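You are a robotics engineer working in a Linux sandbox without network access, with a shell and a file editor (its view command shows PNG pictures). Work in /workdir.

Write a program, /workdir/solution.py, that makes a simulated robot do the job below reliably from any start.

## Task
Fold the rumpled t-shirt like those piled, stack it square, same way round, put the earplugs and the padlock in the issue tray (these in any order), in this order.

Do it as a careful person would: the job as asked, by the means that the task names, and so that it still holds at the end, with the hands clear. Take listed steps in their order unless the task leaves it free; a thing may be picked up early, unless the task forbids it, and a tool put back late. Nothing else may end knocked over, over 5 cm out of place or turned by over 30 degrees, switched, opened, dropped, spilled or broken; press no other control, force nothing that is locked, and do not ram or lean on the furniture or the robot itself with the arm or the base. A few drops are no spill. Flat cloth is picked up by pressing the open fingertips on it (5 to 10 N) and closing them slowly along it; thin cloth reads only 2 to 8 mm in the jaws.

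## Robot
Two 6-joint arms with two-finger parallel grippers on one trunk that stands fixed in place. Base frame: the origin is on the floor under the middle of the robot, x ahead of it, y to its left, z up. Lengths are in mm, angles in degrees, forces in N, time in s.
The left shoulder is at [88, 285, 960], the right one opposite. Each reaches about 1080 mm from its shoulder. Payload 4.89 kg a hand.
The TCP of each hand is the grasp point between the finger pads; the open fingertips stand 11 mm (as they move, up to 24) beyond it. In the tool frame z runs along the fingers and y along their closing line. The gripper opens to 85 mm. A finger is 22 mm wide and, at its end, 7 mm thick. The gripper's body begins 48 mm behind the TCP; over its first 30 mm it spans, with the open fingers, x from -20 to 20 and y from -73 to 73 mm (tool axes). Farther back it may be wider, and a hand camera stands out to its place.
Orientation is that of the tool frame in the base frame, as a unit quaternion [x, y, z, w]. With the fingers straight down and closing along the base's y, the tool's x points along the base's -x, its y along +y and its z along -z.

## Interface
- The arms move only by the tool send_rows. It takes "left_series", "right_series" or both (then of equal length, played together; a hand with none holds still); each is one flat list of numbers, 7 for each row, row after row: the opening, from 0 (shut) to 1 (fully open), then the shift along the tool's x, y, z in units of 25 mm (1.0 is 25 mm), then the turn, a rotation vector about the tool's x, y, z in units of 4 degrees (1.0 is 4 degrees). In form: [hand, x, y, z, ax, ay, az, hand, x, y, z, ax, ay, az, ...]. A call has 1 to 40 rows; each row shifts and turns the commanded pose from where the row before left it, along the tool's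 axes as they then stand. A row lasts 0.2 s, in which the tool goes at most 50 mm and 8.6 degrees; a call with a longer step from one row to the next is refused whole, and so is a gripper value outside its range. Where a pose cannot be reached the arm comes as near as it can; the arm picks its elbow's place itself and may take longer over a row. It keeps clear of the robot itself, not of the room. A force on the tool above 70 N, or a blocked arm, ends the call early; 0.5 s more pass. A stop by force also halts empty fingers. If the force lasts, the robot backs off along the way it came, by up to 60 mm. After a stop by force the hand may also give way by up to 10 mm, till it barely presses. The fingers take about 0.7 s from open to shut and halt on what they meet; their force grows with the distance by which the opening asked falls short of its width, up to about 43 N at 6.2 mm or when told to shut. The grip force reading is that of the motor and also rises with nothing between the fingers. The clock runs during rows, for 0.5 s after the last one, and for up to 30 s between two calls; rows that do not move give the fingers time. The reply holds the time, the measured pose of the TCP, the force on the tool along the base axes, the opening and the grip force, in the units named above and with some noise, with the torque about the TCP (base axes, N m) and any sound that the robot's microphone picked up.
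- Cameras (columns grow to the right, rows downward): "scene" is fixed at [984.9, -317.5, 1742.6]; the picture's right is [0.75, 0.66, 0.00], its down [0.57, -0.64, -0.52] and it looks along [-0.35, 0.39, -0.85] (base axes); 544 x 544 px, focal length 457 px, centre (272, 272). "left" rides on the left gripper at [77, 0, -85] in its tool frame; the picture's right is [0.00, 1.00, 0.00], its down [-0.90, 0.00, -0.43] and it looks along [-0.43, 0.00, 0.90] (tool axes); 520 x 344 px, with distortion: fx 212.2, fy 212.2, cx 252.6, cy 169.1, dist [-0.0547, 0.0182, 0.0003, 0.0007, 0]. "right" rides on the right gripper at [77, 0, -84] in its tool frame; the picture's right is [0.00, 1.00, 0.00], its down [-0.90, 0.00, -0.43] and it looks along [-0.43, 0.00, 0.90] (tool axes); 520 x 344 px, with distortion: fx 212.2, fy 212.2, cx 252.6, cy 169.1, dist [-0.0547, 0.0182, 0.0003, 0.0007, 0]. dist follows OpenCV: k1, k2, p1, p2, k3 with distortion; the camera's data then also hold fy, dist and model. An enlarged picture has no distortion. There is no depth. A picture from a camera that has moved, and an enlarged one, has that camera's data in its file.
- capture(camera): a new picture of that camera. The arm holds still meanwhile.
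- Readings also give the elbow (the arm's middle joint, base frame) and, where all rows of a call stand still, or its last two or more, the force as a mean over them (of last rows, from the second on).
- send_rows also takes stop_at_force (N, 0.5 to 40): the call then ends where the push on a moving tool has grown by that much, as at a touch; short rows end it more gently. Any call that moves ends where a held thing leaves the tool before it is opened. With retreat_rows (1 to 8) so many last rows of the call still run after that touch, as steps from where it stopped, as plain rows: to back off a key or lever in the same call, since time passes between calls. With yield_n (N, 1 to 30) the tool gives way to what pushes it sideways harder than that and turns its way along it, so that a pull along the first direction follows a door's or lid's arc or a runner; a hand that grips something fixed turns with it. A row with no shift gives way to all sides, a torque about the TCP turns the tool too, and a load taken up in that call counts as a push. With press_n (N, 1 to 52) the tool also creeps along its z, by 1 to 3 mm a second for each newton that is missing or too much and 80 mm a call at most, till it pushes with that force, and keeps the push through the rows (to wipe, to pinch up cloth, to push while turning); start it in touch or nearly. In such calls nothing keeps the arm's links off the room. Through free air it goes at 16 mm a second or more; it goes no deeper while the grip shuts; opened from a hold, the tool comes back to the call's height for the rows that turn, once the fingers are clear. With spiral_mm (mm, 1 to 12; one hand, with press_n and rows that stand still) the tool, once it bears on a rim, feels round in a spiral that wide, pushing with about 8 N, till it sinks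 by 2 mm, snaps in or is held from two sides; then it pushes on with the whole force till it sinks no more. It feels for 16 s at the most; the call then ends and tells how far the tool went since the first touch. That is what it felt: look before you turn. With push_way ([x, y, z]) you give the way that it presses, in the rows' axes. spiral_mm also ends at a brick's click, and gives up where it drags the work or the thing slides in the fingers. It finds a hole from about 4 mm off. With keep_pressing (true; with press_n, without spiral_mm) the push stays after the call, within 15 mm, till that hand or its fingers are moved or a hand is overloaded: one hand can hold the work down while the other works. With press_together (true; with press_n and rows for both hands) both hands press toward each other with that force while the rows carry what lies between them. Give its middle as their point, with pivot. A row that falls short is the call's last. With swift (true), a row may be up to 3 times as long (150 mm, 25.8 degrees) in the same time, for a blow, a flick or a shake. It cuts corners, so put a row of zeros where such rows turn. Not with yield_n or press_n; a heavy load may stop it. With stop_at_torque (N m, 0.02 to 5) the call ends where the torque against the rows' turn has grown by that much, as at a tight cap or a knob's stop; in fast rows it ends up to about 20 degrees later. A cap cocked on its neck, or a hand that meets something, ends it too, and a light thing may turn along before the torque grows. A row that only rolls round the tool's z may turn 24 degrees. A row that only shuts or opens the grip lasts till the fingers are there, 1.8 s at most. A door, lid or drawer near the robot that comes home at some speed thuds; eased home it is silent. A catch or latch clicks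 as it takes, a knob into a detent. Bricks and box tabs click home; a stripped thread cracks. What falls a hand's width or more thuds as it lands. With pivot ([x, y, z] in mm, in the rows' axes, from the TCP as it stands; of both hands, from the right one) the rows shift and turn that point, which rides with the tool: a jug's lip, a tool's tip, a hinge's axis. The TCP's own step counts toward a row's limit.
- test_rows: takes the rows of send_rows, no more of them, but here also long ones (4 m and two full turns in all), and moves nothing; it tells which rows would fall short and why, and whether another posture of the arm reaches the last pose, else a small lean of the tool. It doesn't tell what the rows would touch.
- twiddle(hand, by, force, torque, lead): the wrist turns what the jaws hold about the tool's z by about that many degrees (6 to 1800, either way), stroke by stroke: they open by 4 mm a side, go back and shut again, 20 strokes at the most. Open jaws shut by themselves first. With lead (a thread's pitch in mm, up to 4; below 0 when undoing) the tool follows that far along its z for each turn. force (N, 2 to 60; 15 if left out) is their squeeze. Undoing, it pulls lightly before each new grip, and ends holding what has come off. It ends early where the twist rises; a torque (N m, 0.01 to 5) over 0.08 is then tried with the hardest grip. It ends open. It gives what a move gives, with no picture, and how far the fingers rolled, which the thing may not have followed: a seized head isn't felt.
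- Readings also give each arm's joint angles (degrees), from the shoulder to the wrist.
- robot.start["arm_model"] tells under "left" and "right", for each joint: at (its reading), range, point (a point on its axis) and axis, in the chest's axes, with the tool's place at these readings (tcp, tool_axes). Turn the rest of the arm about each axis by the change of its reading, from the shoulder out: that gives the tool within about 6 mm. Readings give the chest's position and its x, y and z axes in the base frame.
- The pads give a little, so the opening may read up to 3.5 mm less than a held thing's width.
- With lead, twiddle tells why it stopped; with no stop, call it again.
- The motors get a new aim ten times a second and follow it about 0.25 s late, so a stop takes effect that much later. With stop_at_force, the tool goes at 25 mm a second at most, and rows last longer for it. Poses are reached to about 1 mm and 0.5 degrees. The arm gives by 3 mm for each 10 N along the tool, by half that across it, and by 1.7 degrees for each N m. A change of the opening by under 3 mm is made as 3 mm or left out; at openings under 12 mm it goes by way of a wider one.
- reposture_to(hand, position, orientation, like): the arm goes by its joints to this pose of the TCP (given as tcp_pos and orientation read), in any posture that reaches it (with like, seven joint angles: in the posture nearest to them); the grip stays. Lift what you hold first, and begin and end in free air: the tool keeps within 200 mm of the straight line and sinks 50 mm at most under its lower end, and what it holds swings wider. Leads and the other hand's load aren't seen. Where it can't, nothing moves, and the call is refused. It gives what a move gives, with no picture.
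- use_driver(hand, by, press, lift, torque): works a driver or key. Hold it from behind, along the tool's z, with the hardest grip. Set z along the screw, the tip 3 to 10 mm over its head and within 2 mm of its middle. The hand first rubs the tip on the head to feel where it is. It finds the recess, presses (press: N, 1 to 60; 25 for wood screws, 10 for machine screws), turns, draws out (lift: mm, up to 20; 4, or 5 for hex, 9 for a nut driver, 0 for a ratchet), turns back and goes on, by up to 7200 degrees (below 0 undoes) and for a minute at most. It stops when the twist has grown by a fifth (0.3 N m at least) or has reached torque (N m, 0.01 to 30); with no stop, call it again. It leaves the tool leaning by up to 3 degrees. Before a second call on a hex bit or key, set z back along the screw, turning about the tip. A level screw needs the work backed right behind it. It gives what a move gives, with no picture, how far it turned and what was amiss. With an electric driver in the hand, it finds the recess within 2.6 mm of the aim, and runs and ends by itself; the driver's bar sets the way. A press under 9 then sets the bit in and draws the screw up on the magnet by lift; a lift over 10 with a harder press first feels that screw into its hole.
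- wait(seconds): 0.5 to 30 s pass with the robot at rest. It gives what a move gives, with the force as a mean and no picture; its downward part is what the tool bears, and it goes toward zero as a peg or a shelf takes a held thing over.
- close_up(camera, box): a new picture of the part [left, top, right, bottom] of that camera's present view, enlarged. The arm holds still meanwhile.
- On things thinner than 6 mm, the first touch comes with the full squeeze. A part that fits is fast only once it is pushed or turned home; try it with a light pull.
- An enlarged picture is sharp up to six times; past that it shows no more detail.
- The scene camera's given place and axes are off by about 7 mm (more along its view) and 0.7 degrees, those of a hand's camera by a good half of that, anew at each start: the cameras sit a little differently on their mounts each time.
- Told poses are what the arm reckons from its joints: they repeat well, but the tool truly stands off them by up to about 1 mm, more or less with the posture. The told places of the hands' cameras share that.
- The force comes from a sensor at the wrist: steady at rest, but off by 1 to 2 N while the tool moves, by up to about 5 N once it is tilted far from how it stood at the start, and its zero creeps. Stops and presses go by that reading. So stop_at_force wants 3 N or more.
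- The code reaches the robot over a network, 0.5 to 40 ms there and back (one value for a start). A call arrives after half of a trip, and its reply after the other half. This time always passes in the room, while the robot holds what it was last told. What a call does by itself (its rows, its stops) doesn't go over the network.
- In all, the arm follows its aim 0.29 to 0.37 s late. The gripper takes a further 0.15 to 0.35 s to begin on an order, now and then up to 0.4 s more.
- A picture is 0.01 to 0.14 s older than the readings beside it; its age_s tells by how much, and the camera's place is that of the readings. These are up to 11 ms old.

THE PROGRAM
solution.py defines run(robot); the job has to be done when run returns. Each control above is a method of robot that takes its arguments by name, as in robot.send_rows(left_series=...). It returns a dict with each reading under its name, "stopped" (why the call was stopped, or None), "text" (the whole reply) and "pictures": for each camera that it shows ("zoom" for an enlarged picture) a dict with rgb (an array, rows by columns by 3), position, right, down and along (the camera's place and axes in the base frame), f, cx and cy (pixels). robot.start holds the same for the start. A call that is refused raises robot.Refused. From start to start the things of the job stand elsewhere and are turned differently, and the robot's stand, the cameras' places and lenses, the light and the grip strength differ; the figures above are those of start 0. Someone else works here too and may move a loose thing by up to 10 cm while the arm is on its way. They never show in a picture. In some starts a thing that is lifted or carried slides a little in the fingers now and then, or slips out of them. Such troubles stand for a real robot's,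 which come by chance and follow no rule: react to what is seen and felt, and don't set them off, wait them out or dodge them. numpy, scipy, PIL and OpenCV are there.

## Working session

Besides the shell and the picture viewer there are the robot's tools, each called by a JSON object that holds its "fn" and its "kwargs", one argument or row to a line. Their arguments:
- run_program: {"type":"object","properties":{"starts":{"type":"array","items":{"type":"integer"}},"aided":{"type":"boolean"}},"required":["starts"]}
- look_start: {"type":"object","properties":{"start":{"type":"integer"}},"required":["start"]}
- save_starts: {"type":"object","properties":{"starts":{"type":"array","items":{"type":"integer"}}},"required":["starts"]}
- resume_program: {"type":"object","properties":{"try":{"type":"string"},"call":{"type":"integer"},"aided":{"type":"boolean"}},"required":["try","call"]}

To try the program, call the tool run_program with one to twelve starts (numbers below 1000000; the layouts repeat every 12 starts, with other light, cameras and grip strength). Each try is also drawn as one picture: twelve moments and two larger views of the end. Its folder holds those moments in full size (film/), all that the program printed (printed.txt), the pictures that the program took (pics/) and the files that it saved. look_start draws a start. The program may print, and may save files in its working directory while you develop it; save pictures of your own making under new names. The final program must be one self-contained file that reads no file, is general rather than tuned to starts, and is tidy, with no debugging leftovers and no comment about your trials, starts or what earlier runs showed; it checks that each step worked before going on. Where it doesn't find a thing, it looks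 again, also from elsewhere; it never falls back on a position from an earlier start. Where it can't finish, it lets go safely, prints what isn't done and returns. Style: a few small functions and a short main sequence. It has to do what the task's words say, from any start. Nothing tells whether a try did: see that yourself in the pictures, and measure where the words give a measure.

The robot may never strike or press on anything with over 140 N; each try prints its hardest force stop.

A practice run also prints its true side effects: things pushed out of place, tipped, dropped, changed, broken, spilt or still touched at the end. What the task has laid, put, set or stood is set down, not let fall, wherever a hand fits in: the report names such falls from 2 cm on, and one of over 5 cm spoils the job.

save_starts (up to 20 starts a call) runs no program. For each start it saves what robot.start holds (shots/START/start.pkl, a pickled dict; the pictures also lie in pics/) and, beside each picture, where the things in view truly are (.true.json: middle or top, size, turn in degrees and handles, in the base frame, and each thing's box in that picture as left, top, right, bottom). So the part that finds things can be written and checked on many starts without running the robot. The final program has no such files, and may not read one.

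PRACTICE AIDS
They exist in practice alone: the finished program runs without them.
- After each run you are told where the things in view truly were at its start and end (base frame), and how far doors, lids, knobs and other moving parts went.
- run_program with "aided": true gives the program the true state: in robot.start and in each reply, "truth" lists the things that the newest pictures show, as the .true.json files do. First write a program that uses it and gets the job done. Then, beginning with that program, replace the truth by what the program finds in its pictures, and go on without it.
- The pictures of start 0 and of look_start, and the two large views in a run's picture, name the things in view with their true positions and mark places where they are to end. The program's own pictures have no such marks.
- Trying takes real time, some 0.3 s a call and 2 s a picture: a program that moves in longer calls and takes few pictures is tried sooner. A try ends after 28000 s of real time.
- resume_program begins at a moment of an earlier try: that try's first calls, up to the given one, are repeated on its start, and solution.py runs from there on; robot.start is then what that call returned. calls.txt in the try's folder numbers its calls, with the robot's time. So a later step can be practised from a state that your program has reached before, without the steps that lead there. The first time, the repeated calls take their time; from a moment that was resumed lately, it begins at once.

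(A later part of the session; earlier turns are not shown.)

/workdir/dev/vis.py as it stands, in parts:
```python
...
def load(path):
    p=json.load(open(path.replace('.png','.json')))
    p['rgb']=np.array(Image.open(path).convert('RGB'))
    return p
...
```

View /workdir/pics/t.png

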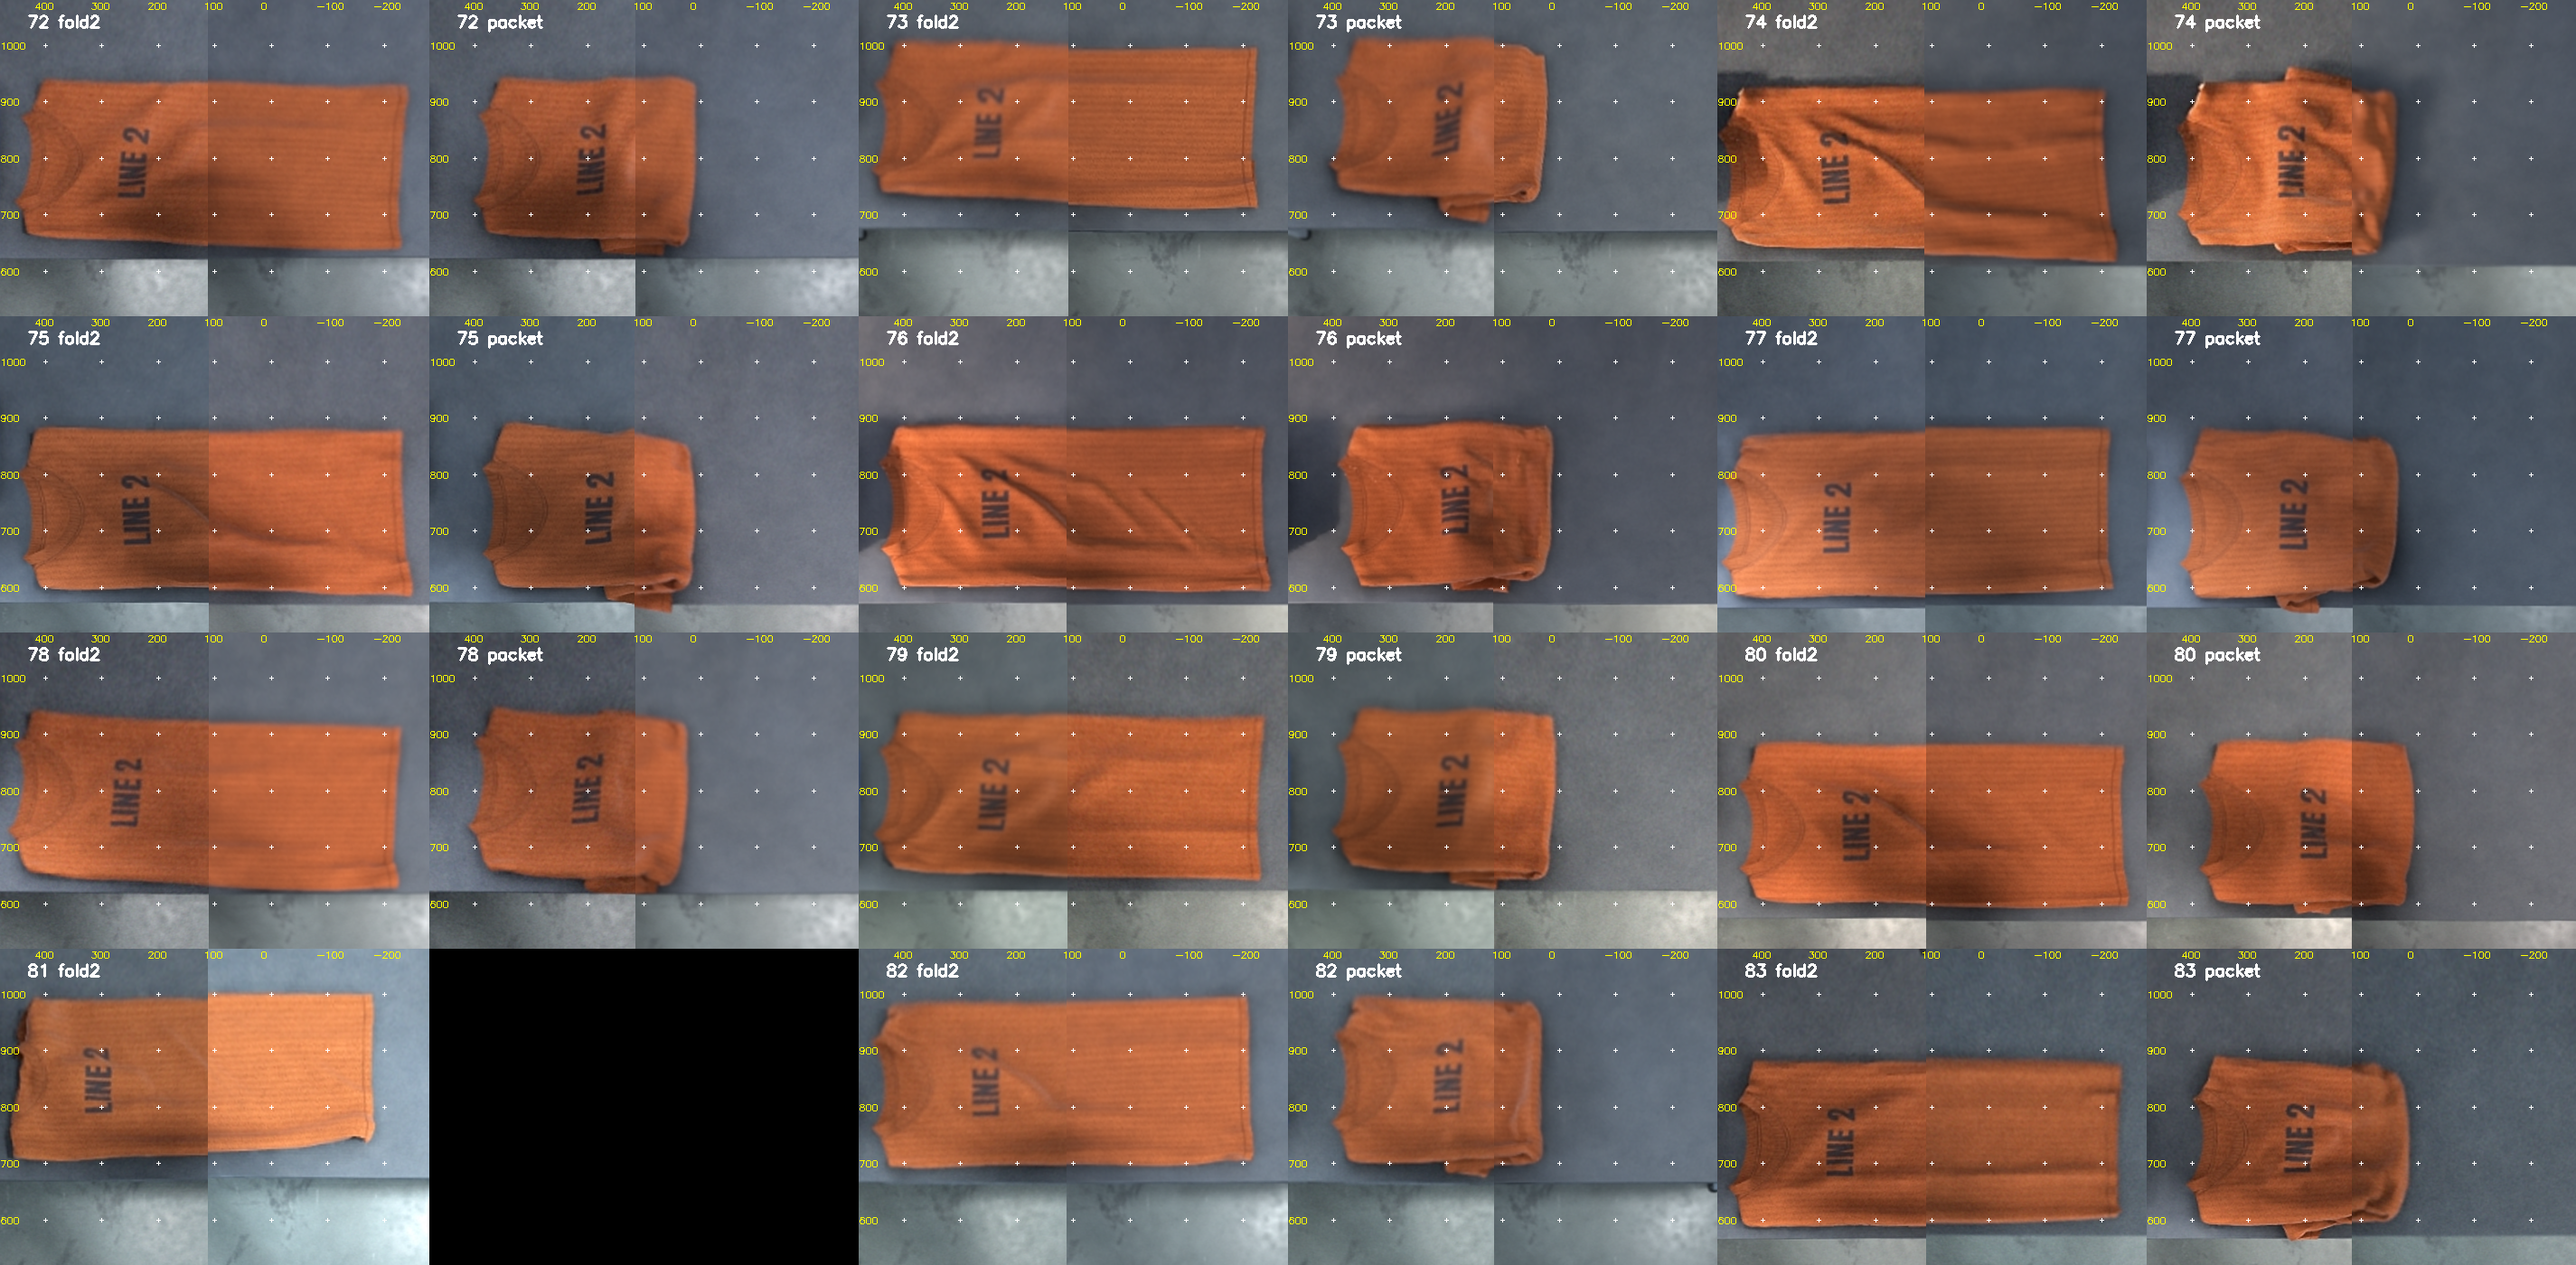

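```bash
cd /workdir; python3 - <<'E'
import json,glob,numpy as np
F=[622,670,620,576,570,572,618,618,572,676,672,570];E=[-602,-754,-750,-648,-754,-542,-646,-594,-650,-650,-546,-756]
for k in range(12):
    fs=glob.glob(f'shots/{k}/pics/*scene.true.json')
    T=json.load(open(fs[0])); T=T if isinstance(T,list) else T.get('things',T)
    o=f'{k} front {F[k]} end {E[k]} {E[k]+1400} '
    for t in T:
        if 'centre' in t: o+=f" | {t['name'][:8]} {np.round(t['centre'][:2]).astype(int).tolist()} {t.get('yaw','')}"
    print(o)
print(json.dumps(T,indent=0)[:100])
print([ (t['name'],t.get('size')) for t in T])
E
grep -n "fill_tray" -A40 runs/023_start83/log.txt | cut -c1-250; grep -n "FAILED" -B6 -A2 runs/023_start{75,76,82}/log.txt | cut -c1-270
```

```text
0 front 622 end -602 798  | rumpled  [859, 139]  | earplugs [666, -253] -71.0 | padlock [685, -85] 17.0 | issue tr [812, 546] -70.0
1 front 670 end -754 646  | rumpled  [867, 0]  | earplugs [752, -313] -88.0 | padlock [712, -486] -170.0 | folded o [944, -511] -90.0
2 front 620 end -750 650  | rumpled  [821, 0]  | earplugs [664, -359] -95.0 | padlock [679, -541] -178.0
3 front 576 end -648 752  | rumpled  [771, 103]  | earplugs [630, -181] -77.0 | padlock [636, -393] -179.0 | folded o [925, -392] -86.0 | folded o [941, -395] -89.0
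4 front 570 end -754 646  | rumpled  [777, -17]  | earplugs [643, -306] -99.0 | padlock [640, -533] -169.0 | issue tr [751, 359] -60.0 | folded o [897, -508] -79.0
5 front 572 end -542 858  | rumpled  [726, 194]  | earplugs [621, -187] -90.0 | padlock [619, -295] -178.0 | folded o [860, -294] -92.0 | issue tr [769, 557] -72.0 | folded o [877, -305] -95.0
6 front 618 end -646 754  | rumpled  [846, 115]  | earplugs [697, -318] -79.0 | padlock [707, -433] 176.0 | issue tr [881, 445] -83.0
7 front 618 end -594 806  | rumpled  [792, 136]  | earplugs [675, -257] 127.0 | padlock [686, -355] -174.0
8 front 572 end -650 750  | rumpled  [728, 80]  | earplugs [663, -265] -82.0 | padlock [632, -387] -178.0
9 front 676 end -650 750  | rumpled  [886, 98]  | earplugs [723, -282] -74.0 | padlock [725, -446] -173.0 | issue tr [895, 442] -113.0
10 front 672 end -546 854  | rumpled  [855, 205]  | earplugs [745, -109] -113.0 | padlock [762, -294] 169.0 | issue tr [832, 600] -64.0
11 front 570 end -756 644  | rumpled  [774, -9]  | earplugs [649, -249] 115.0 | padlock [628, -511] 164.0 | folded o [916, -507] -77.0 | issue tr [721, 385] -57.0
[
{
"name": "rumpled orange t-shirt",
"centre": [
774.0,
-9.0,
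759.0
],
"corners": [
[
820.0,
243.0,
[('rumpled orange t-shirt', None), ('earplugs', [60.0, 40.0, 22.0]), ('issue tray', [144.0, 194.0]), ('padlock', [40.0, 74.0, 20.0]), ('folded orange t-shirt', [286.0, 372.0, 20.0]), ('issue tray', [150.0, 200.0, 35.0])]
98:#210 t=394.1 w=3583 == (fill_tray)
99-#213 t=396.0 w=3585 tray (centre=([713., 570.]), yaw=0.0, length=207.9, width=161.9) goal (centre=([688.,  10.]), yaw=0, length=209.0, width=157.2)
100-#216 t=403.2 w=3590 tray gripped | l [714, 643, 776] F[0, 1, 0] w2.9 g19.9 | r [691, -330, 1255] F[0, 0, 0] w84.0 g0.1
101-#222 t=414.2 w=3601 tray (centre=([693.,  13.]), yaw=0.0, length=212.0, width=192.0) goal (centre=([688.,  10.]), yaw=0, length=209.0, width=157.2)
102-#233 t=421.8 w=3610 earplugs (centre=([ 608., -413.]), yaw=-90.0, length=64.0, width=42.0) seen (centre=([ 606., -415.]), yaw=-90.0, length=64.0, width=42.0)
103-#235 t=422.9 w=3611 earplugs (centre=([ 606., -415.]), yaw=-90.0, length=64.0, width=42.0) seen (centre=([ 606., -415.]), yaw=-90.0, length=64.0, width=42.0)
104-#238 t=427.7 w=3614 gripped | l [690, 330, 1255] F[0, 1, -1] w85.2 g0.2 | r [605, -413, 767] F[1, 0, 0] w0.0 g19.0
105-#238 t=427.7 w=3614 FAILED move_item: the right hand holds nothing | l [690, 330, 1255] F[0, 1, -1] w85.2 g0.2 | r [605, -413, 767] F[1, 0, 0] w0.0 g19.0
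106-#245 t=436.7 w=3622 earplugs (centre=([ 677., -413.]), yaw=-90.0, length=64.0, width=44.0) seen (centre=([ 676., -417.]), yaw=-90.0, length=64.0, width=42.0)
107-#247 t=437.9 w=3623 earplugs (centre=([ 676., -417.]), yaw=-90.0, length=64.0, width=42.0) seen (centre=([ 675., -417.]), yaw=-90.0, length=64.0, width=40.0)
108-#250 t=443.6 w=3663 gripped | l [690, 330, 1255] F[0, 0, 0] w85.2 g0.1 | r [675, -416, 767] F[1, 0, 1] w39.6 g24.0
109-#252 t=450.0 w=3675 set down | l [690, 330, 1255] F[0, 0, 0] w85.2 g0.1 | r [738, 15, 771] F[1, 0, 1] w39.6 g23.8
110-#271 t=465.0 w=3696 padlock (centre=([ 610., -505.]), yaw=-90.0, length=52.0, width=46.0) seen (centre=([ 607., -509.]), yaw=-90.0, length=44.0, width=44.0)
111-#273 t=466.3 w=3698 padlock (centre=([ 607., -509.]), yaw=-90.0, length=44.0, width=44.0) seen (centre=([ 608., -510.]), yaw=-90.0, length=46.0, width=42.0)
112-#276 t=471.7 w=3701 gripped | l [690, 330, 1255] F[0, 1, -1] w85.2 g0.2 | r [608, -509, 767] F[0, 0, 0] w40.4 g23.5
113-#278 t=478.8 w=3708 set down | l [690, 330, 1255] F[1, 1, -1] w85.2 g0.1 | r [649, 15, 771] F[0, 0, 1] w40.4 g23.8
114-#289 t=487.6 w=3720 tray (centre=([694.,  12.]), yaw=1.1, length=210.1, width=193.0) goal (centre=([718., 396.]), yaw=33.3, length=209.0, width=157.2)
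115-#296 t=497.5 w=3734 tray (centre=([693.,  17.]), yaw=0.0, length=211.9, width=191.9) goal (centre=([718., 396.]), yaw=33.3, length=209.0, width=157.2)
116-#303 t=507.2 w=3752 tray (centre=([693.,  20.]), yaw=0.0, length=212.0, width=190.0) goal (centre=([718., 396.]), yaw=33.3, length=209.0, width=157.2)
117:#307 t=514.3 w=3765 FAILED fill_tray: the tray does not go to its place | l [695, 109, 868] F[1, 1, -1] w30.0 g0.1 | r [690, -330, 1255] F[0, 0, 0] w85.2 g0.1
118-    end own [[1000, -388, 784], [1024, -545, 788], [979, -461, 785], [980, -538, 790]] neck [1079, -500, 781] open 0.31 top 822.0 corners [[1049, -350, 789], [738, -389, 793], [758, -658, 794], [1071, -650, 794]]
119-    end earplugs [738, 25, 755] 92.0
120-    end padlock [649, 9, 754] -179.0
121-    end tray [693, 18, 757] -90.0
122-    end pile [920, -515, 769] -85.0
123-    end pile0 [932, -503, 749] -81.0
runs/023_start75/log.txt-108-#251 t=443.7 w=3517 gripped | l [690, 330, 1255] F[-1, 0, 0] w85.2 g0.1 | r [611, -415, 767] F[0, 0, 0] w39.2 g32.9
runs/023_start75/log.txt-109-#253 t=450.3 w=3530 set down | l [690, 330, 1255] F[0, 0, 0] w85.2 g0.0 | r [734, 11, 771] F[0, 0, 1] w39.2 g32.8
runs/023_start75/log.txt-110-#272 t=465.4 w=3563 padlock (centre=([ 611., -505.]), yaw=-90.0, length=48.0, width=44.0) seen (centre=([ 610., -507.]), yaw=-90.0, length=44.0, width=42.0)
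runs/023_start75/log.txt-111-#274 t=466.7 w=3566 padlock (centre=([ 610., -507.]), yaw=-90.0, length=44.0, width=42.0) seen (centre=([ 610., -510.]), yaw=-90.0, length=50.0, width=42.0)
runs/023_start75/log.txt-112-#277 t=471.9 w=3572 gripped | l [690, 330, 1254] F[0, 0, 0] w85.2 g0.1 | r [609, -506, 766] F[0, 0, 0] w40.0 g32.7
runs/023_start75/log.txt-113-  stopped: stopped in row 13 (right hand): the held thing left the tool; the commanded pose is now the measured one
runs/023_start75/log.txt:114:#278 t=475.1 w=3575 FAILED move_item: stopped in row 13 (right hand): the held thing left the tool; the commanded pose is now the measured one
runs/023_start75/log.txt-115-#285 t=484.0 w=3584 padlock (centre=([ 626., -257.]), yaw=-90.0, length=48.0, width=46.0) seen (centre=([ 625., -258.]), yaw=-90.0, length=46.0, width=44.0)
runs/023_start75/log.txt-116-#287 t=485.3 w=3586 padlock (centre=([ 625., -258.]), yaw=-90.0, length=46.0, width=44.0) seen (centre=([ 625., -258.]), yaw=-90.0, length=46.0, width=44.0)
--
runs/023_start76/log.txt-97-#215 t=386.4 w=3529 gripped | l [690, 330, 1255] F[1, 0, 0] w85.3 g0.0 | r [607, -415, 767] F[-1, 0, 0] w39.3 g34.0
runs/023_start76/log.txt-98-#217 t=393.0 w=3537 set down | l [690, 330, 1255] F[1, 0, 0] w85.3 g0.2 | r [731, 13, 771] F[0, -1, 1] w39.3 g34.2
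runs/023_start76/log.txt-99-#236 t=407.8 w=3562 padlock (centre=([ 635., -508.]), yaw=-78.6, length=48.6, width=45.9) seen (centre=([ 632., -515.]), yaw=-79.6, length=45.8, width=45.4)
runs/023_start76/log.txt-100-#238 t=409.2 w=3564 padlock (centre=([ 632., -515.]), yaw=-79.6, length=45.8, width=45.4) seen (centre=([ 632., -516.]), yaw=-80.5, length=48.0, width=45.7)
runs/023_start76/log.txt-101-#241 t=414.6 w=3569 gripped | l [690, 330, 1254] F[0, 1, 0] w85.3 g0.0 | r [632, -516, 768] F[1, 0, 0] w40.0 g34.6
runs/023_start76/log.txt-102-  stopped: stopped in row 8 (right hand): the held thing left the tool; the commanded pose is now the measured one
runs/023_start76/log.txt:103:#242 t=416.9 w=3575 FAILED move_item: stopped in row 8 (right hand): the held thing left the tool; the commanded pose is now the measured one
runs/023_start76/log.txt-104-#249 t=426.7 w=3590 padlock (centre=([ 637., -409.]), yaw=293.9, length=47.0, width=45.8) seen (centre=([ 634., -416.]), yaw=-69.4, length=46.4, width=45.3)
runs/023_start76/log.txt-105-#251 t=428.1 w=3592 padlock (centre=([ 634., -416.]), yaw=-69.4, length=46.4, width=45.3) seen (centre=([ 634., -416.]), yaw=-68.9, length=47.3, width=45.0)
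--
runs/023_start82/log.txt-103-#214 t=386.6 w=3386 tray (centre=([829., 588.]), yaw=25.1, length=215.1, width=160.6) goal (centre=([792.,  10.]), yaw=0, length=215.7, width=160.3)
runs/023_start82/log.txt-104-#217 t=393.4 w=3394 tray gripped | l [798, 657, 778] F[0, 0, 1] w2.7 g35.1 | r [691, -329, 1254] F[0, 0, 0] w85.0 g0.1
runs/023_start82/log.txt-105-#223 t=405.1 w=3415 tray (centre=([792.,  11.]), yaw=0.0, length=210.0, width=160.0) goal (centre=([792.,  10.]), yaw=0, length=215.7, width=160.3)
runs/023_start82/log.txt-106-#234 t=411.8 w=3429 earplugs (centre=([ 712., -407.]), yaw=-90.0, length=64.0, width=42.0) seen (centre=([ 710., -415.]), yaw=-90.0, length=64.0, width=42.0)
runs/023_start82/log.txt-107-#236 t=413.0 w=3431 earplugs (centre=([ 710., -415.]), yaw=-90.0, length=64.0, width=42.0) seen (centre=([ 710., -415.]), yaw=-90.0, length=64.0, width=42.0)
runs/023_start82/log.txt-108-#239 t=417.7 w=3439 gripped | l [690, 330, 1255] F[0, 0, 0] w85.0 g0.1 | r [710, -418, 768] F[0, -1, 0] w0.0 g29.9
runs/023_start82/log.txt:109:#239 t=417.7 w=3439 FAILED move_item: the right hand holds nothing | l [690, 330, 1255] F[0, 0, 0] w85.0 g0.1 | r [710, -418, 768] F[0, -1, 0] w0.0 g29.9
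runs/023_start82/log.txt-110-#246 t=427.5 w=3453 earplugs (centre=([ 741., -342.]), yaw=-90.0, length=62.0, width=44.0) seen (centre=([ 740., -348.]), yaw=-90.0, length=62.0, width=42.0)
runs/023_start82/log.txt-111-#248 t=428.6 w=3455 earplugs (centre=([ 740., -348.]), yaw=-90.0, length=62.0, width=42.0) seen (centre=([ 740., -348.]), yaw=-90.0, length=66.0, width=42.0)
```

```bash
cd /workdir; for f in runs/0{09,1?,2?}_*/log.txt; do awk -v f=$f '/== \(/{s=$0; sub(/.*== /,"",s)} /left the tool/ && /stopped:/ {print f, s, substr($0,1,60)} /FAILED/{print f, substr($0,1,130)}' $f; done | grep -v "^$" | cut -c1-200; ls runs | sed 's/_.*//' | uniq -c
```

```text
runs/011_start25/log.txt    stopped: stopped in row 3 (right hand): the held thing lef
runs/014_start36/log.txt #177 t=294.8 w=2975 FAILED return_pile: the fingers met something beside the pile | l [620, -237, 830] F[0, 0, 0] w26.0 g0.0 | r [
runs/014_start36/log.txt #230 t=360.3 w=3307 FAILED move_item: the fingers met something at the earplugs | l [689, 330, 1256] F[0, 0, 0] w84.8 g0.0 | r [79
runs/014_start36/log.txt #241 t=376.4 w=3425 FAILED move_item: the fingers met something at the earplugs | l [691, 330, 1255] F[0, 0, 0] w84.8 g0.0 | r [78
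runs/014_start36/log.txt #252 t=390.5 w=3536 FAILED move_item: the fingers met something at the earplugs | l [691, 330, 1255] F[0, 0, 0] w84.8 g0.2 | r [78
runs/014_start36/log.txt #266 t=412.2 w=3647 FAILED fill_tray: the fingers met something at the earplugs | l [690, 330, 1254] F[1, 0, 0] w85.2 g0.1 | r [69
runs/014_start37/log.txt #160 t=272.4 w=2929 FAILED stack: a pose is out of reach | l [741, -126, 833] F[0, 0, -1] w6.0 g7.4 | r [982, -135, 832] F[-2, -1,
runs/014_start37/log.txt #180 t=306.4 w=3199 FAILED return_pile: the pile cannot be seen | l [690, 262, 1255] F[0, -1, 0] w85.2 g0.1 | r [690, -368, 1255] 
runs/014_start37/log.txt #221 t=373.5 w=3507 FAILED fill_tray: the tray does not go to its place | l [690, 330, 1255] F[0, 0, -1] w84.8 g0.1 | r [690, -330
runs/014_start38/log.txt #199 t=335.4 w=3459 FAILED move_item: the right hand holds nothing | l [690, 330, 1255] F[-1, -1, 0] w85.1 g0.1 | r [653, -413, 76
runs/014_start39/log.txt #91 t=125.7 w=987 FAILED spread: stopped in row 1 (right hand): the force on the tool passed its limit at 70 N (the readings are f
runs/014_start40/log.txt #153 t=241.9 w=2615 FAILED stack: a pose is out of reach | l [608, -248, 817] F[0, 0, -1] w25.7 g0.0 | r [931, -203, 833] F[0, 0, 
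runs/014_start40/log.txt #156 t=245.7 w=2623 FAILED return_pile: a pose is out of reach | l [607, -246, 830] F[-1, -1, 0] w33.7 g0.2 | r [940, -211, 869] F
runs/014_start40/log.txt #160 t=250.2 w=2630 FAILED fill_tray: a pose is out of reach | l [606, -246, 860] F[0, 0, -2] w85.1 g0.1 | r [940, -211, 884] F[0,
runs/014_start41/log.txt #50 t=44.2 w=85 FAILED move_item: the right hand holds nothing | l [690, 330, 1255] F[0, 0, 0] w85.1 g0.2 | r [623, -191, 767] F[0
runs/014_start41/log.txt #179 t=278.6 w=2643 FAILED stack: a pose is out of reach | l [586, -265, 872] F[0, 0, 0] w25.9 g0.0 | r [910, -230, 889] F[0, 1, 0
runs/014_start41/log.txt #182 t=281.7 w=2649 FAILED return_pile: stopped in row 1 (left hand): the arm was blocked (arm near the other arm); the commanded 
runs/014_start41/log.txt #186 t=286.5 w=2659 FAILED fill_tray: a pose is out of reach | l [586, -265, 874] F[0, 0, 0] w85.1 g0.0 | r [910, -230, 890] F[1, 
runs/014_start42/log.txt #87 t=113.6 w=829 FAILED spread: the right hand holds nothing | l [828, 290, 1336] F[-2, -1, -2] w6.4 g15.5 | r [894, -248, 1335] 
runs/014_start42/log.txt #140 t=199.4 w=1645 FAILED fill_tray: the tray does not go to its place | l [690, 330, 1255] F[1, 0, -1] w85.1 g0.0 | r [691, -330
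runs/014_start43/log.txt (clear_table)   stopped: stopped in row 6 (right hand): the held thing lef
runs/014_start43/log.txt #30 t=20.3 w=42 FAILED move_item: stopped in row 6 (right hand): the held thing left the tool; the commanded pose is now the measu
runs/014_start44/log.txt #163 t=271.0 w=2681 FAILED stack: a pose is out of reach | l [602, -267, 848] F[0, 0, 0] w25.2 g0.0 | r [926, -233, 890] F[-1, 0, 
runs/014_start44/log.txt #166 t=275.4 w=2690 FAILED return_pile: a pose is out of reach | l [602, -267, 852] F[0, 0, 0] w25.2 g0.1 | r [926, -232, 889] F[0
runs/014_start44/log.txt #170 t=280.4 w=2699 FAILED fill_tray: a pose is out of reach | l [602, -267, 852] F[0, 0, -1] w85.2 g0.0 | r [926, -232, 890] F[0,
runs/014_start45/log.txt #45 t=40.6 w=85 FAILED move_item: the fingers met something at the earplugs | l [690, 330, 1256] F[0, 1, 0] w85.2 g0.1 | r [722, -
runs/014_start45/log.txt (tuck_far_side)   stopped: stopped in row 12 (right hand): the held thing le
runs/014_start45/log.txt #113 t=165.2 w=1658 FAILED tuck_far_side: the right hand holds nothing | l [598, 431, 1194] F[0, 0, -1] w4.8 g24.0 | r [601, -192,
runs/014_start46/log.txt #121 t=199.2 w=2156 FAILED tuck_lower_half: a pose is out of reach | l [750, 137, 834] F[2, 0, 0] w4.4 g26.8 | r [962, 141, 828] F
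runs/014_start46/log.txt #133 t=225.2 w=2386 FAILED return_pile: stopped in row 11 (right hand): the force on the tool passed its limit at 98 N (the readin
runs/014_start46/log.txt #174 t=294.0 w=2830 FAILED fill_tray: the tray does not go to its place | l [690, 330, 1255] F[0, 1, 0] w85.2 g0.0 | r [690, -330,
runs/014_start47/log.txt (tuck_far_side)   stopped: stopped in row 11 (left hand): the held thing lef
runs/014_start47/log.txt #94 t=137.2 w=1254 FAILED tuck_far_side: the left hand holds nothing | l [494, 426, 1198] F[-1, -1, 1] w0.0 g17.3 | r [494, -170, 
runs/018_start48/log.txt #175 t=312.4 w=2821 FAILED stack: a pose is out of reach | l [569, -255, 774] F[0, 0, 0] w25.5 g0.0 | r [938, -280, 772] F[0, 0, 0
runs/018_start49/log.txt #19 t=10.0 w=21 FAILED clear_table: the earplugs cannot be seen | l [691, 210, 1254] F[0, 0, 0] w85.1 g0.0 | r [690, -450, 1256] F
runs/018_start50/log.txt #168 t=305.7 w=2529 FAILED stack: a pose is out of reach | l [630, -304, 773] F[1, 0, -1] w25.5 g0.1 | r [980, -280, 773] F[0, 1, 
runs/018_start51/log.txt (stack)   stopped: stopped in row 3 (right hand): the held thing lef
runs/018_start51/log.txt #212 t=412.4 w=3545 FAILED return_pile: the pile cannot be seen | l [691, 259, 1255] F[0, 0, 0] w85.2 g0.2 | r [689, -369, 1257] F
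runs/018_start52/log.txt #170 t=315.5 w=2774 FAILED stack: a pose is out of reach | l [561, -300, 772] F[0, 0, 0] w26.0 g0.1 | r [925, -301, 772] F[-1, 0, 
runs/018_start53/log.txt #182 t=292.7 w=2044 FAILED stack: stopped in row 3 (left hand): the arm was blocked (arm near the other arm); the commanded pose i
runs/018_start54/log.txt #173 t=305.4 w=2747 FAILED stack: a pose is out of reach | l [621, -296, 774] F[1, 0, 0] w25.6 g0.1 | r [955, -286, 774] F[0, 0, 0
runs/018_start55/log.txt #169 t=316.5 w=2679 FAILED stack: a pose is out of reach | l [602, -260, 773] F[0, 0, 0] w25.2 g0.2 | r [952, -252, 773] F[0, 0, 0
runs/018_start56/log.txt #210 t=388.7 w=3414 FAILED return_pile: the pile cannot be seen | l [689, 259, 1254] F[0, 0, 0] w85.0 g0.0 | r [690, -371, 1255] F
runs/018_start57/log.txt #29 t=20.2 w=37 FAILED move_item: the right hand holds nothing | l [690, 330, 1255] F[0, 0, 0] w85.2 g0.1 | r [724, -435, 766] F[-
runs/018_start57/log.txt #89 t=105.0 w=224 FAILED spread: the left hand holds nothing | l [1021, 296, 771] F[0, 0, 2] w0.0 g35.3 | r [690, -199, 1256] F[0,
runs/018_start58/log.txt #68 t=84.8 w=158 FAILED clear_table: the pile does not follow | l [690, 380, 1255] F[0, 0, 0] w85.1 g0.0 | r [929, -489, 786] F[1,
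runs/018_start59/log.txt #200 t=390.6 w=3111 FAILED return_pile: the pile cannot be seen | l [691, 260, 1255] F[0, 0, 0] w85.2 g0.1 | r [690, -370, 1256] F
runs/020_start60/log.txt #29 t=20.0 w=32 FAILED move_item: the right hand holds nothing | l [690, 329, 1255] F[0, -1, 0] w85.3 g0.2 | r [671, -251, 768] F[
runs/020_start60/log.txt (spread)   stopped: stopped in row 22 (right hand): the held thing le
runs/020_start60/log.txt #103 t=134.7 w=556 FAILED spread: stopped in row 22 (right hand): the held thing left the tool; the commanded pose is now the meas
runs/020_start61/log.txt #131 t=241.5 w=1842 FAILED tuck_lower_half: a pose is out of reach | l [959, 88, 797] F[0, 2, 0] w2.9 g35.9 | r [727, 94, 790] F[0
runs/020_start62/log.txt #65 t=74.7 w=212 FAILED spread: a pose is out of reach | l [1014, 219, 997] F[1, -1, -2] w4.3 g31.4 | r [752, 109, 939] F[1, 0, 0]
runs/020_start63/log.txt (fill_tray)   stopped: stopped in row 16 (right hand): the held thing le
runs/020_start63/log.txt #297 t=526.9 w=2845 FAILED move_item: stopped in row 16 (right hand): the held thing left the tool; the commanded pose is now the 
runs/020_start64/log.txt #236 t=433.9 w=2634 FAILED return_pile: the pile does not go back to its place | l [690, 381, 1255] F[0, 0, -1] w84.8 g0.0 | r [89
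runs/020_start65/log.txt #46 t=43.8 w=61 FAILED move_item: the right hand holds nothing | l [690, 330, 1255] F[1, 0, 0] w85.1 g0.2 | r [618, -185, 767] F[0
runs/020_start65/log.txt #257 t=476.0 w=2609 FAILED return_pile: the pile does not go back to its place | l [690, 380, 1255] F[0, 0, 0] w84.7 g0.1 | r [852
runs/020_start66/log.txt #247 t=471.8 w=2744 FAILED return_pile: the pile does not go back to its place | l [690, 380, 1255] F[0, 0, 0] w85.0 g0.0 | r [927
runs/020_start67/log.txt #232 t=418.7 w=2698 FAILED return_pile: the pile does not go back to its place | l [690, 381, 1255] F[0, 0, 0] w85.1 g0.1 | r [915
runs/020_start68/log.txt #214 t=386.4 w=2299 FAILED return_pile: the pile cannot be seen | l [691, 260, 1254] F[0, 0, 0] w85.1 g0.1 | r [690, -366, 1254] F
runs/020_start69/log.txt #79 t=96.3 w=302 FAILED spread: a pose is out of reach | l [1066, 326, 998] F[-1, -2, -1] w3.1 g22.2 | r [791, 155, 966] F[0, 0, 0
runs/020_start70/log.txt #208 t=397.7 w=2360 FAILED return_pile: a pose is out of reach | l [689, 380, 1255] F[0, 1, 0] w85.1 g0.0 | r [1043, 12, 786] F[-2
runs/020_start71/log.txt #29 t=20.8 w=31 FAILED move_item: the right hand holds nothing | l [690, 330, 1255] F[0, 1, 0] w85.1 g0.1 | r [628, -497, 767] F[-
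runs/020_start71/log.txt (stack)   stopped: stopped in row 3 (right hand): the held thing lef
runs/020_start71/log.txt #242 t=440.2 w=2464 FAILED return_pile: a pose is out of reach | l [690, 499, 1255] F[-1, 0, 0] w85.1 g0.1 | r [1126, -206, 934] F
runs/023_start73/log.txt (fill_tray)   stopped: stopped in row 1 (right hand): the held thing lef
runs/023_start73/log.txt #226 t=418.8 w=3540 FAILED move_item: stopped in row 1 (right hand): the held thing left the tool; the commanded pose is now the m
runs/023_start73/log.txt #239 t=435.6 w=3650 FAILED move_item: the fingers met something at the earplugs | l [691, 330, 1255] F[0, 0, 0] w84.8 g0.0 | r [77
runs/023_start73/log.txt #250 t=448.9 w=3703 FAILED move_item: the fingers met something at the earplugs | l [690, 329, 1255] F[0, 0, 0] w84.8 g0.0 | r [77
runs/023_start73/log.txt #264 t=471.0 w=3761 FAILED fill_tray: the fingers met something at the earplugs | l [689, 330, 1255] F[0, 1, 0] w84.8 g0.0 | r [69
runs/023_start75/log.txt (fill_tray)   stopped: stopped in row 13 (right hand): the held thing le
runs/023_start75/log.txt #278 t=475.1 w=3575 FAILED move_item: stopped in row 13 (right hand): the held thing left the tool; the commanded pose is now the 
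runs/023_start76/log.txt (fill_tray)   stopped: stopped in row 8 (right hand): the held thing lef
runs/023_start76/log.txt #242 t=416.9 w=3575 FAILED move_item: stopped in row 8 (right hand): the held thing left the tool; the commanded pose is now the m
runs/023_start78/log.txt (stack)   stopped: stopped in row 3 (right hand): the held thing lef
runs/023_start78/log.txt (return_pile)   stopped: stopped in row 1 (right hand): the held thing lef
runs/023_start80/log.txt (stack)   stopped: stopped in row 3 (right hand): the held thing lef
runs/023_start81/log.txt #158 t=289.0 w=2873 FAILED park_items: the earplugs cannot be seen | l [689, 212, 1255] F[0, 0, 0] w85.2 g0.1 | r [692, -448, 1255
runs/023_start82/log.txt (clear_table)   stopped: stopped in row 3 (right hand): the held thing lef
runs/023_start82/log.txt (return_pile)   stopped: stopped in row 1 (right hand): the held thing lef
runs/023_start82/log.txt #239 t=417.7 w=3439 FAILED move_item: the right hand holds nothing | l [690, 330, 1255] F[0, 0, 0] w85.0 g0.1 | r [710, -418, 768]
runs/023_start83/log.txt #238 t=427.7 w=3614 FAILED move_item: the right hand holds nothing | l [690, 330, 1255] F[0, 1, -1] w85.2 g0.2 | r [605, -413, 767
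runs/023_start83/log.txt #307 t=514.3 w=3765 FAILED fill_tray: the tray does not go to its place | l [695, 109, 868] F[1, 1, -1] w30.0 g0.1 | r [690, -330,
      1 002
      1 003
      3 004
     12 005
     12 006
      1 007
      1 008
     12 009
      6 010
      4 011
      1 012
      1 013
     12 014
      3 015
      6 016
      1 017
     12 018
      3 019
     12 020
      1 021
      1 022
     12 023
```

```bash
cd /workdir; python3 dev/nums.py 023; python3 dev/nums.py 020; python3 dev/st.py 023 laid,spread 6 1.9 - 500,1140,-420,520
```

```text
72 len 560 | seam yaw 94.3 neck -236 H2 -9 line 650 | fold1 yaw 89.5 neck -143 H2 -93 | strip 667x288 top y 435 neck -5 z 763 | packet 375x280 neck -8 z 784 hem y 65,55
73 len 633 | seam yaw 91.4 neck -263 H2 -6 line 631 | fold1 yaw 89.3 neck -158 H2 -100 | strip 661x276 top y 440 neck -26 z 766 | packet 365x278 neck -24 z 787 hem y 96,70
74 len 556 | seam yaw 93.0 neck -224 H2 6 line 615 | fold1 yaw 88.5 neck -157 H2 -104 | strip 683x290 top y 464 neck -21 z 769 | packet 374x296 neck -17 z 788 hem y 123,145
75 len 563 | seam yaw 89.1 neck -258 H2 0 line 634 | fold1 yaw 89.1 neck -144 H2 -92 | strip 674x284 top y 433 neck -15 z 776 | packet 371x288 neck -19 z 797 hem y 48,34
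76 len 585 | seam yaw 94.3 neck -254 H2 -7 line 641 | fold1 yaw 88.7 neck -137 H2 -93 | strip 669x288 top y 429 neck -2 z 763 | packet 366x286 neck 0 z 793 hem y 81,87
77 len 559 | seam yaw 92.4 neck -284 H2 -1 line 638 | fold1 yaw 91.8 neck -146 H2 -110 | strip 669x292 top y 458 neck -1 z 766 | packet 375x294 neck -4 z 793 hem y 139,141
78 len 583 | seam yaw 91.6 neck -254 H2 9 line 634 | fold1 yaw 88.1 neck -134 H2 -102 | strip 669x290 top y 447 neck 11 z 763 | packet 370x296 neck 10 z 795 hem y 54,53
79 len 534 | seam yaw 93.5 neck -262 H2 -13 line 645 | fold1 yaw 89.5 neck -138 H2 -92 | strip 664x282 top y 435 neck -5 z 764 | packet 376x294 neck -7 z 783 hem y 116,85
80 len 565 | seam yaw 92.5 neck -259 H2 -8 line 640 | fold1 yaw 89.3 neck -141 H2 -101 | strip 666x286 top y 427 neck -12 z 763 | packet 367x292 neck -10 z 782 hem y 149,142
81 len 537 | seam yaw 91.9 neck -266 H2 -4 line 585 | fold1 yaw 91.6 neck -161 H2 -115 | strip 640x278 top y 461 neck -16 z 786
82 len 549 | seam yaw 91.7 neck -270 H2 4 line 622 | fold1 yaw 90.9 neck -137 H2 -109 | strip 655x290 top y 444 neck 5 z 771 | packet 359x294 neck 2 z 785 hem y 104,96
83 len 557 | seam yaw 94.2 neck -264 H2 -8 line 627 | fold1 yaw 91.3 neck -141 H2 -104 | strip 672x290 top y 443 neck 3 z 764 | packet 377x292 neck 7 z 791 hem y 156,144
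60
61 len 583 | seam yaw 90.7 neck -264 H2 5 line 646 | fold1 yaw 88.2 neck -143 H2 -101 | strip 672x286 top y 446 neck -5 z 763
62
63 len 563 | seam yaw 94.0 neck -238 H2 -3 line 647 | fold1 yaw 88.4 neck -161 H2 -97 | strip 674x282 top y 433 neck -28 z 772 | packet 368x304 neck -33 z 799 hem y 158,222
64 len 547 | seam yaw 90.7 neck -267 H2 -8 line 635 | fold1 yaw 91.1 neck -130 H2 -101 | strip 668x288 top y 456 neck 9 z 769 | packet 372x320 neck -5 z 790 hem y 272,246
65 len 622 | seam yaw 94.9 neck -266 H2 -8 line 648 | fold1 yaw 90.1 neck -150 H2 -100 | strip 669x280 top y 420 neck -19 z 765 | packet 362x314 neck -25 z 788 hem y 266,242
66 len 581 | seam yaw 89.9 neck -268 H2 -6 line 644 | fold1 yaw 90.5 neck -140 H2 -96 | strip 676x288 top y 450 neck -2 z 771 | packet 376x354 neck -14 z 787 hem y 268,261
67 len 561 | seam yaw 94.7 neck -232 H2 4 line 622 | fold1 yaw 89.4 neck -146 H2 -110 | strip 676x288 top y 448 neck -12 z 783 | packet 381x318 neck -28 z 786 hem y 266,269
68 len 556 | seam yaw 93.8 neck -236 H2 0 line 645 | fold1 yaw 90.1 neck -149 H2 -99 | strip 678x284 top y 427 neck -17 z 764 | packet 370x328 neck -46 z 780 hem y 248,245
69
70 len 543 | seam yaw 90.5 neck -300 H2 -10 line 621 | fold1 yaw 93.6 neck -156 H2 -110 | strip 668x286 top y 457 neck -13 z 767 | packet 359x318 neck -46 z 793 hem y 269,210
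71 len 547 | seam yaw 97.4 neck -230 H2 1 line 629 | fold1 yaw 90.3 neck -171 H2 -107 | strip 677x288 top y 439 neck -33 z 764 | packet 360x332 neck -59 z 812 hem y 211,249
```

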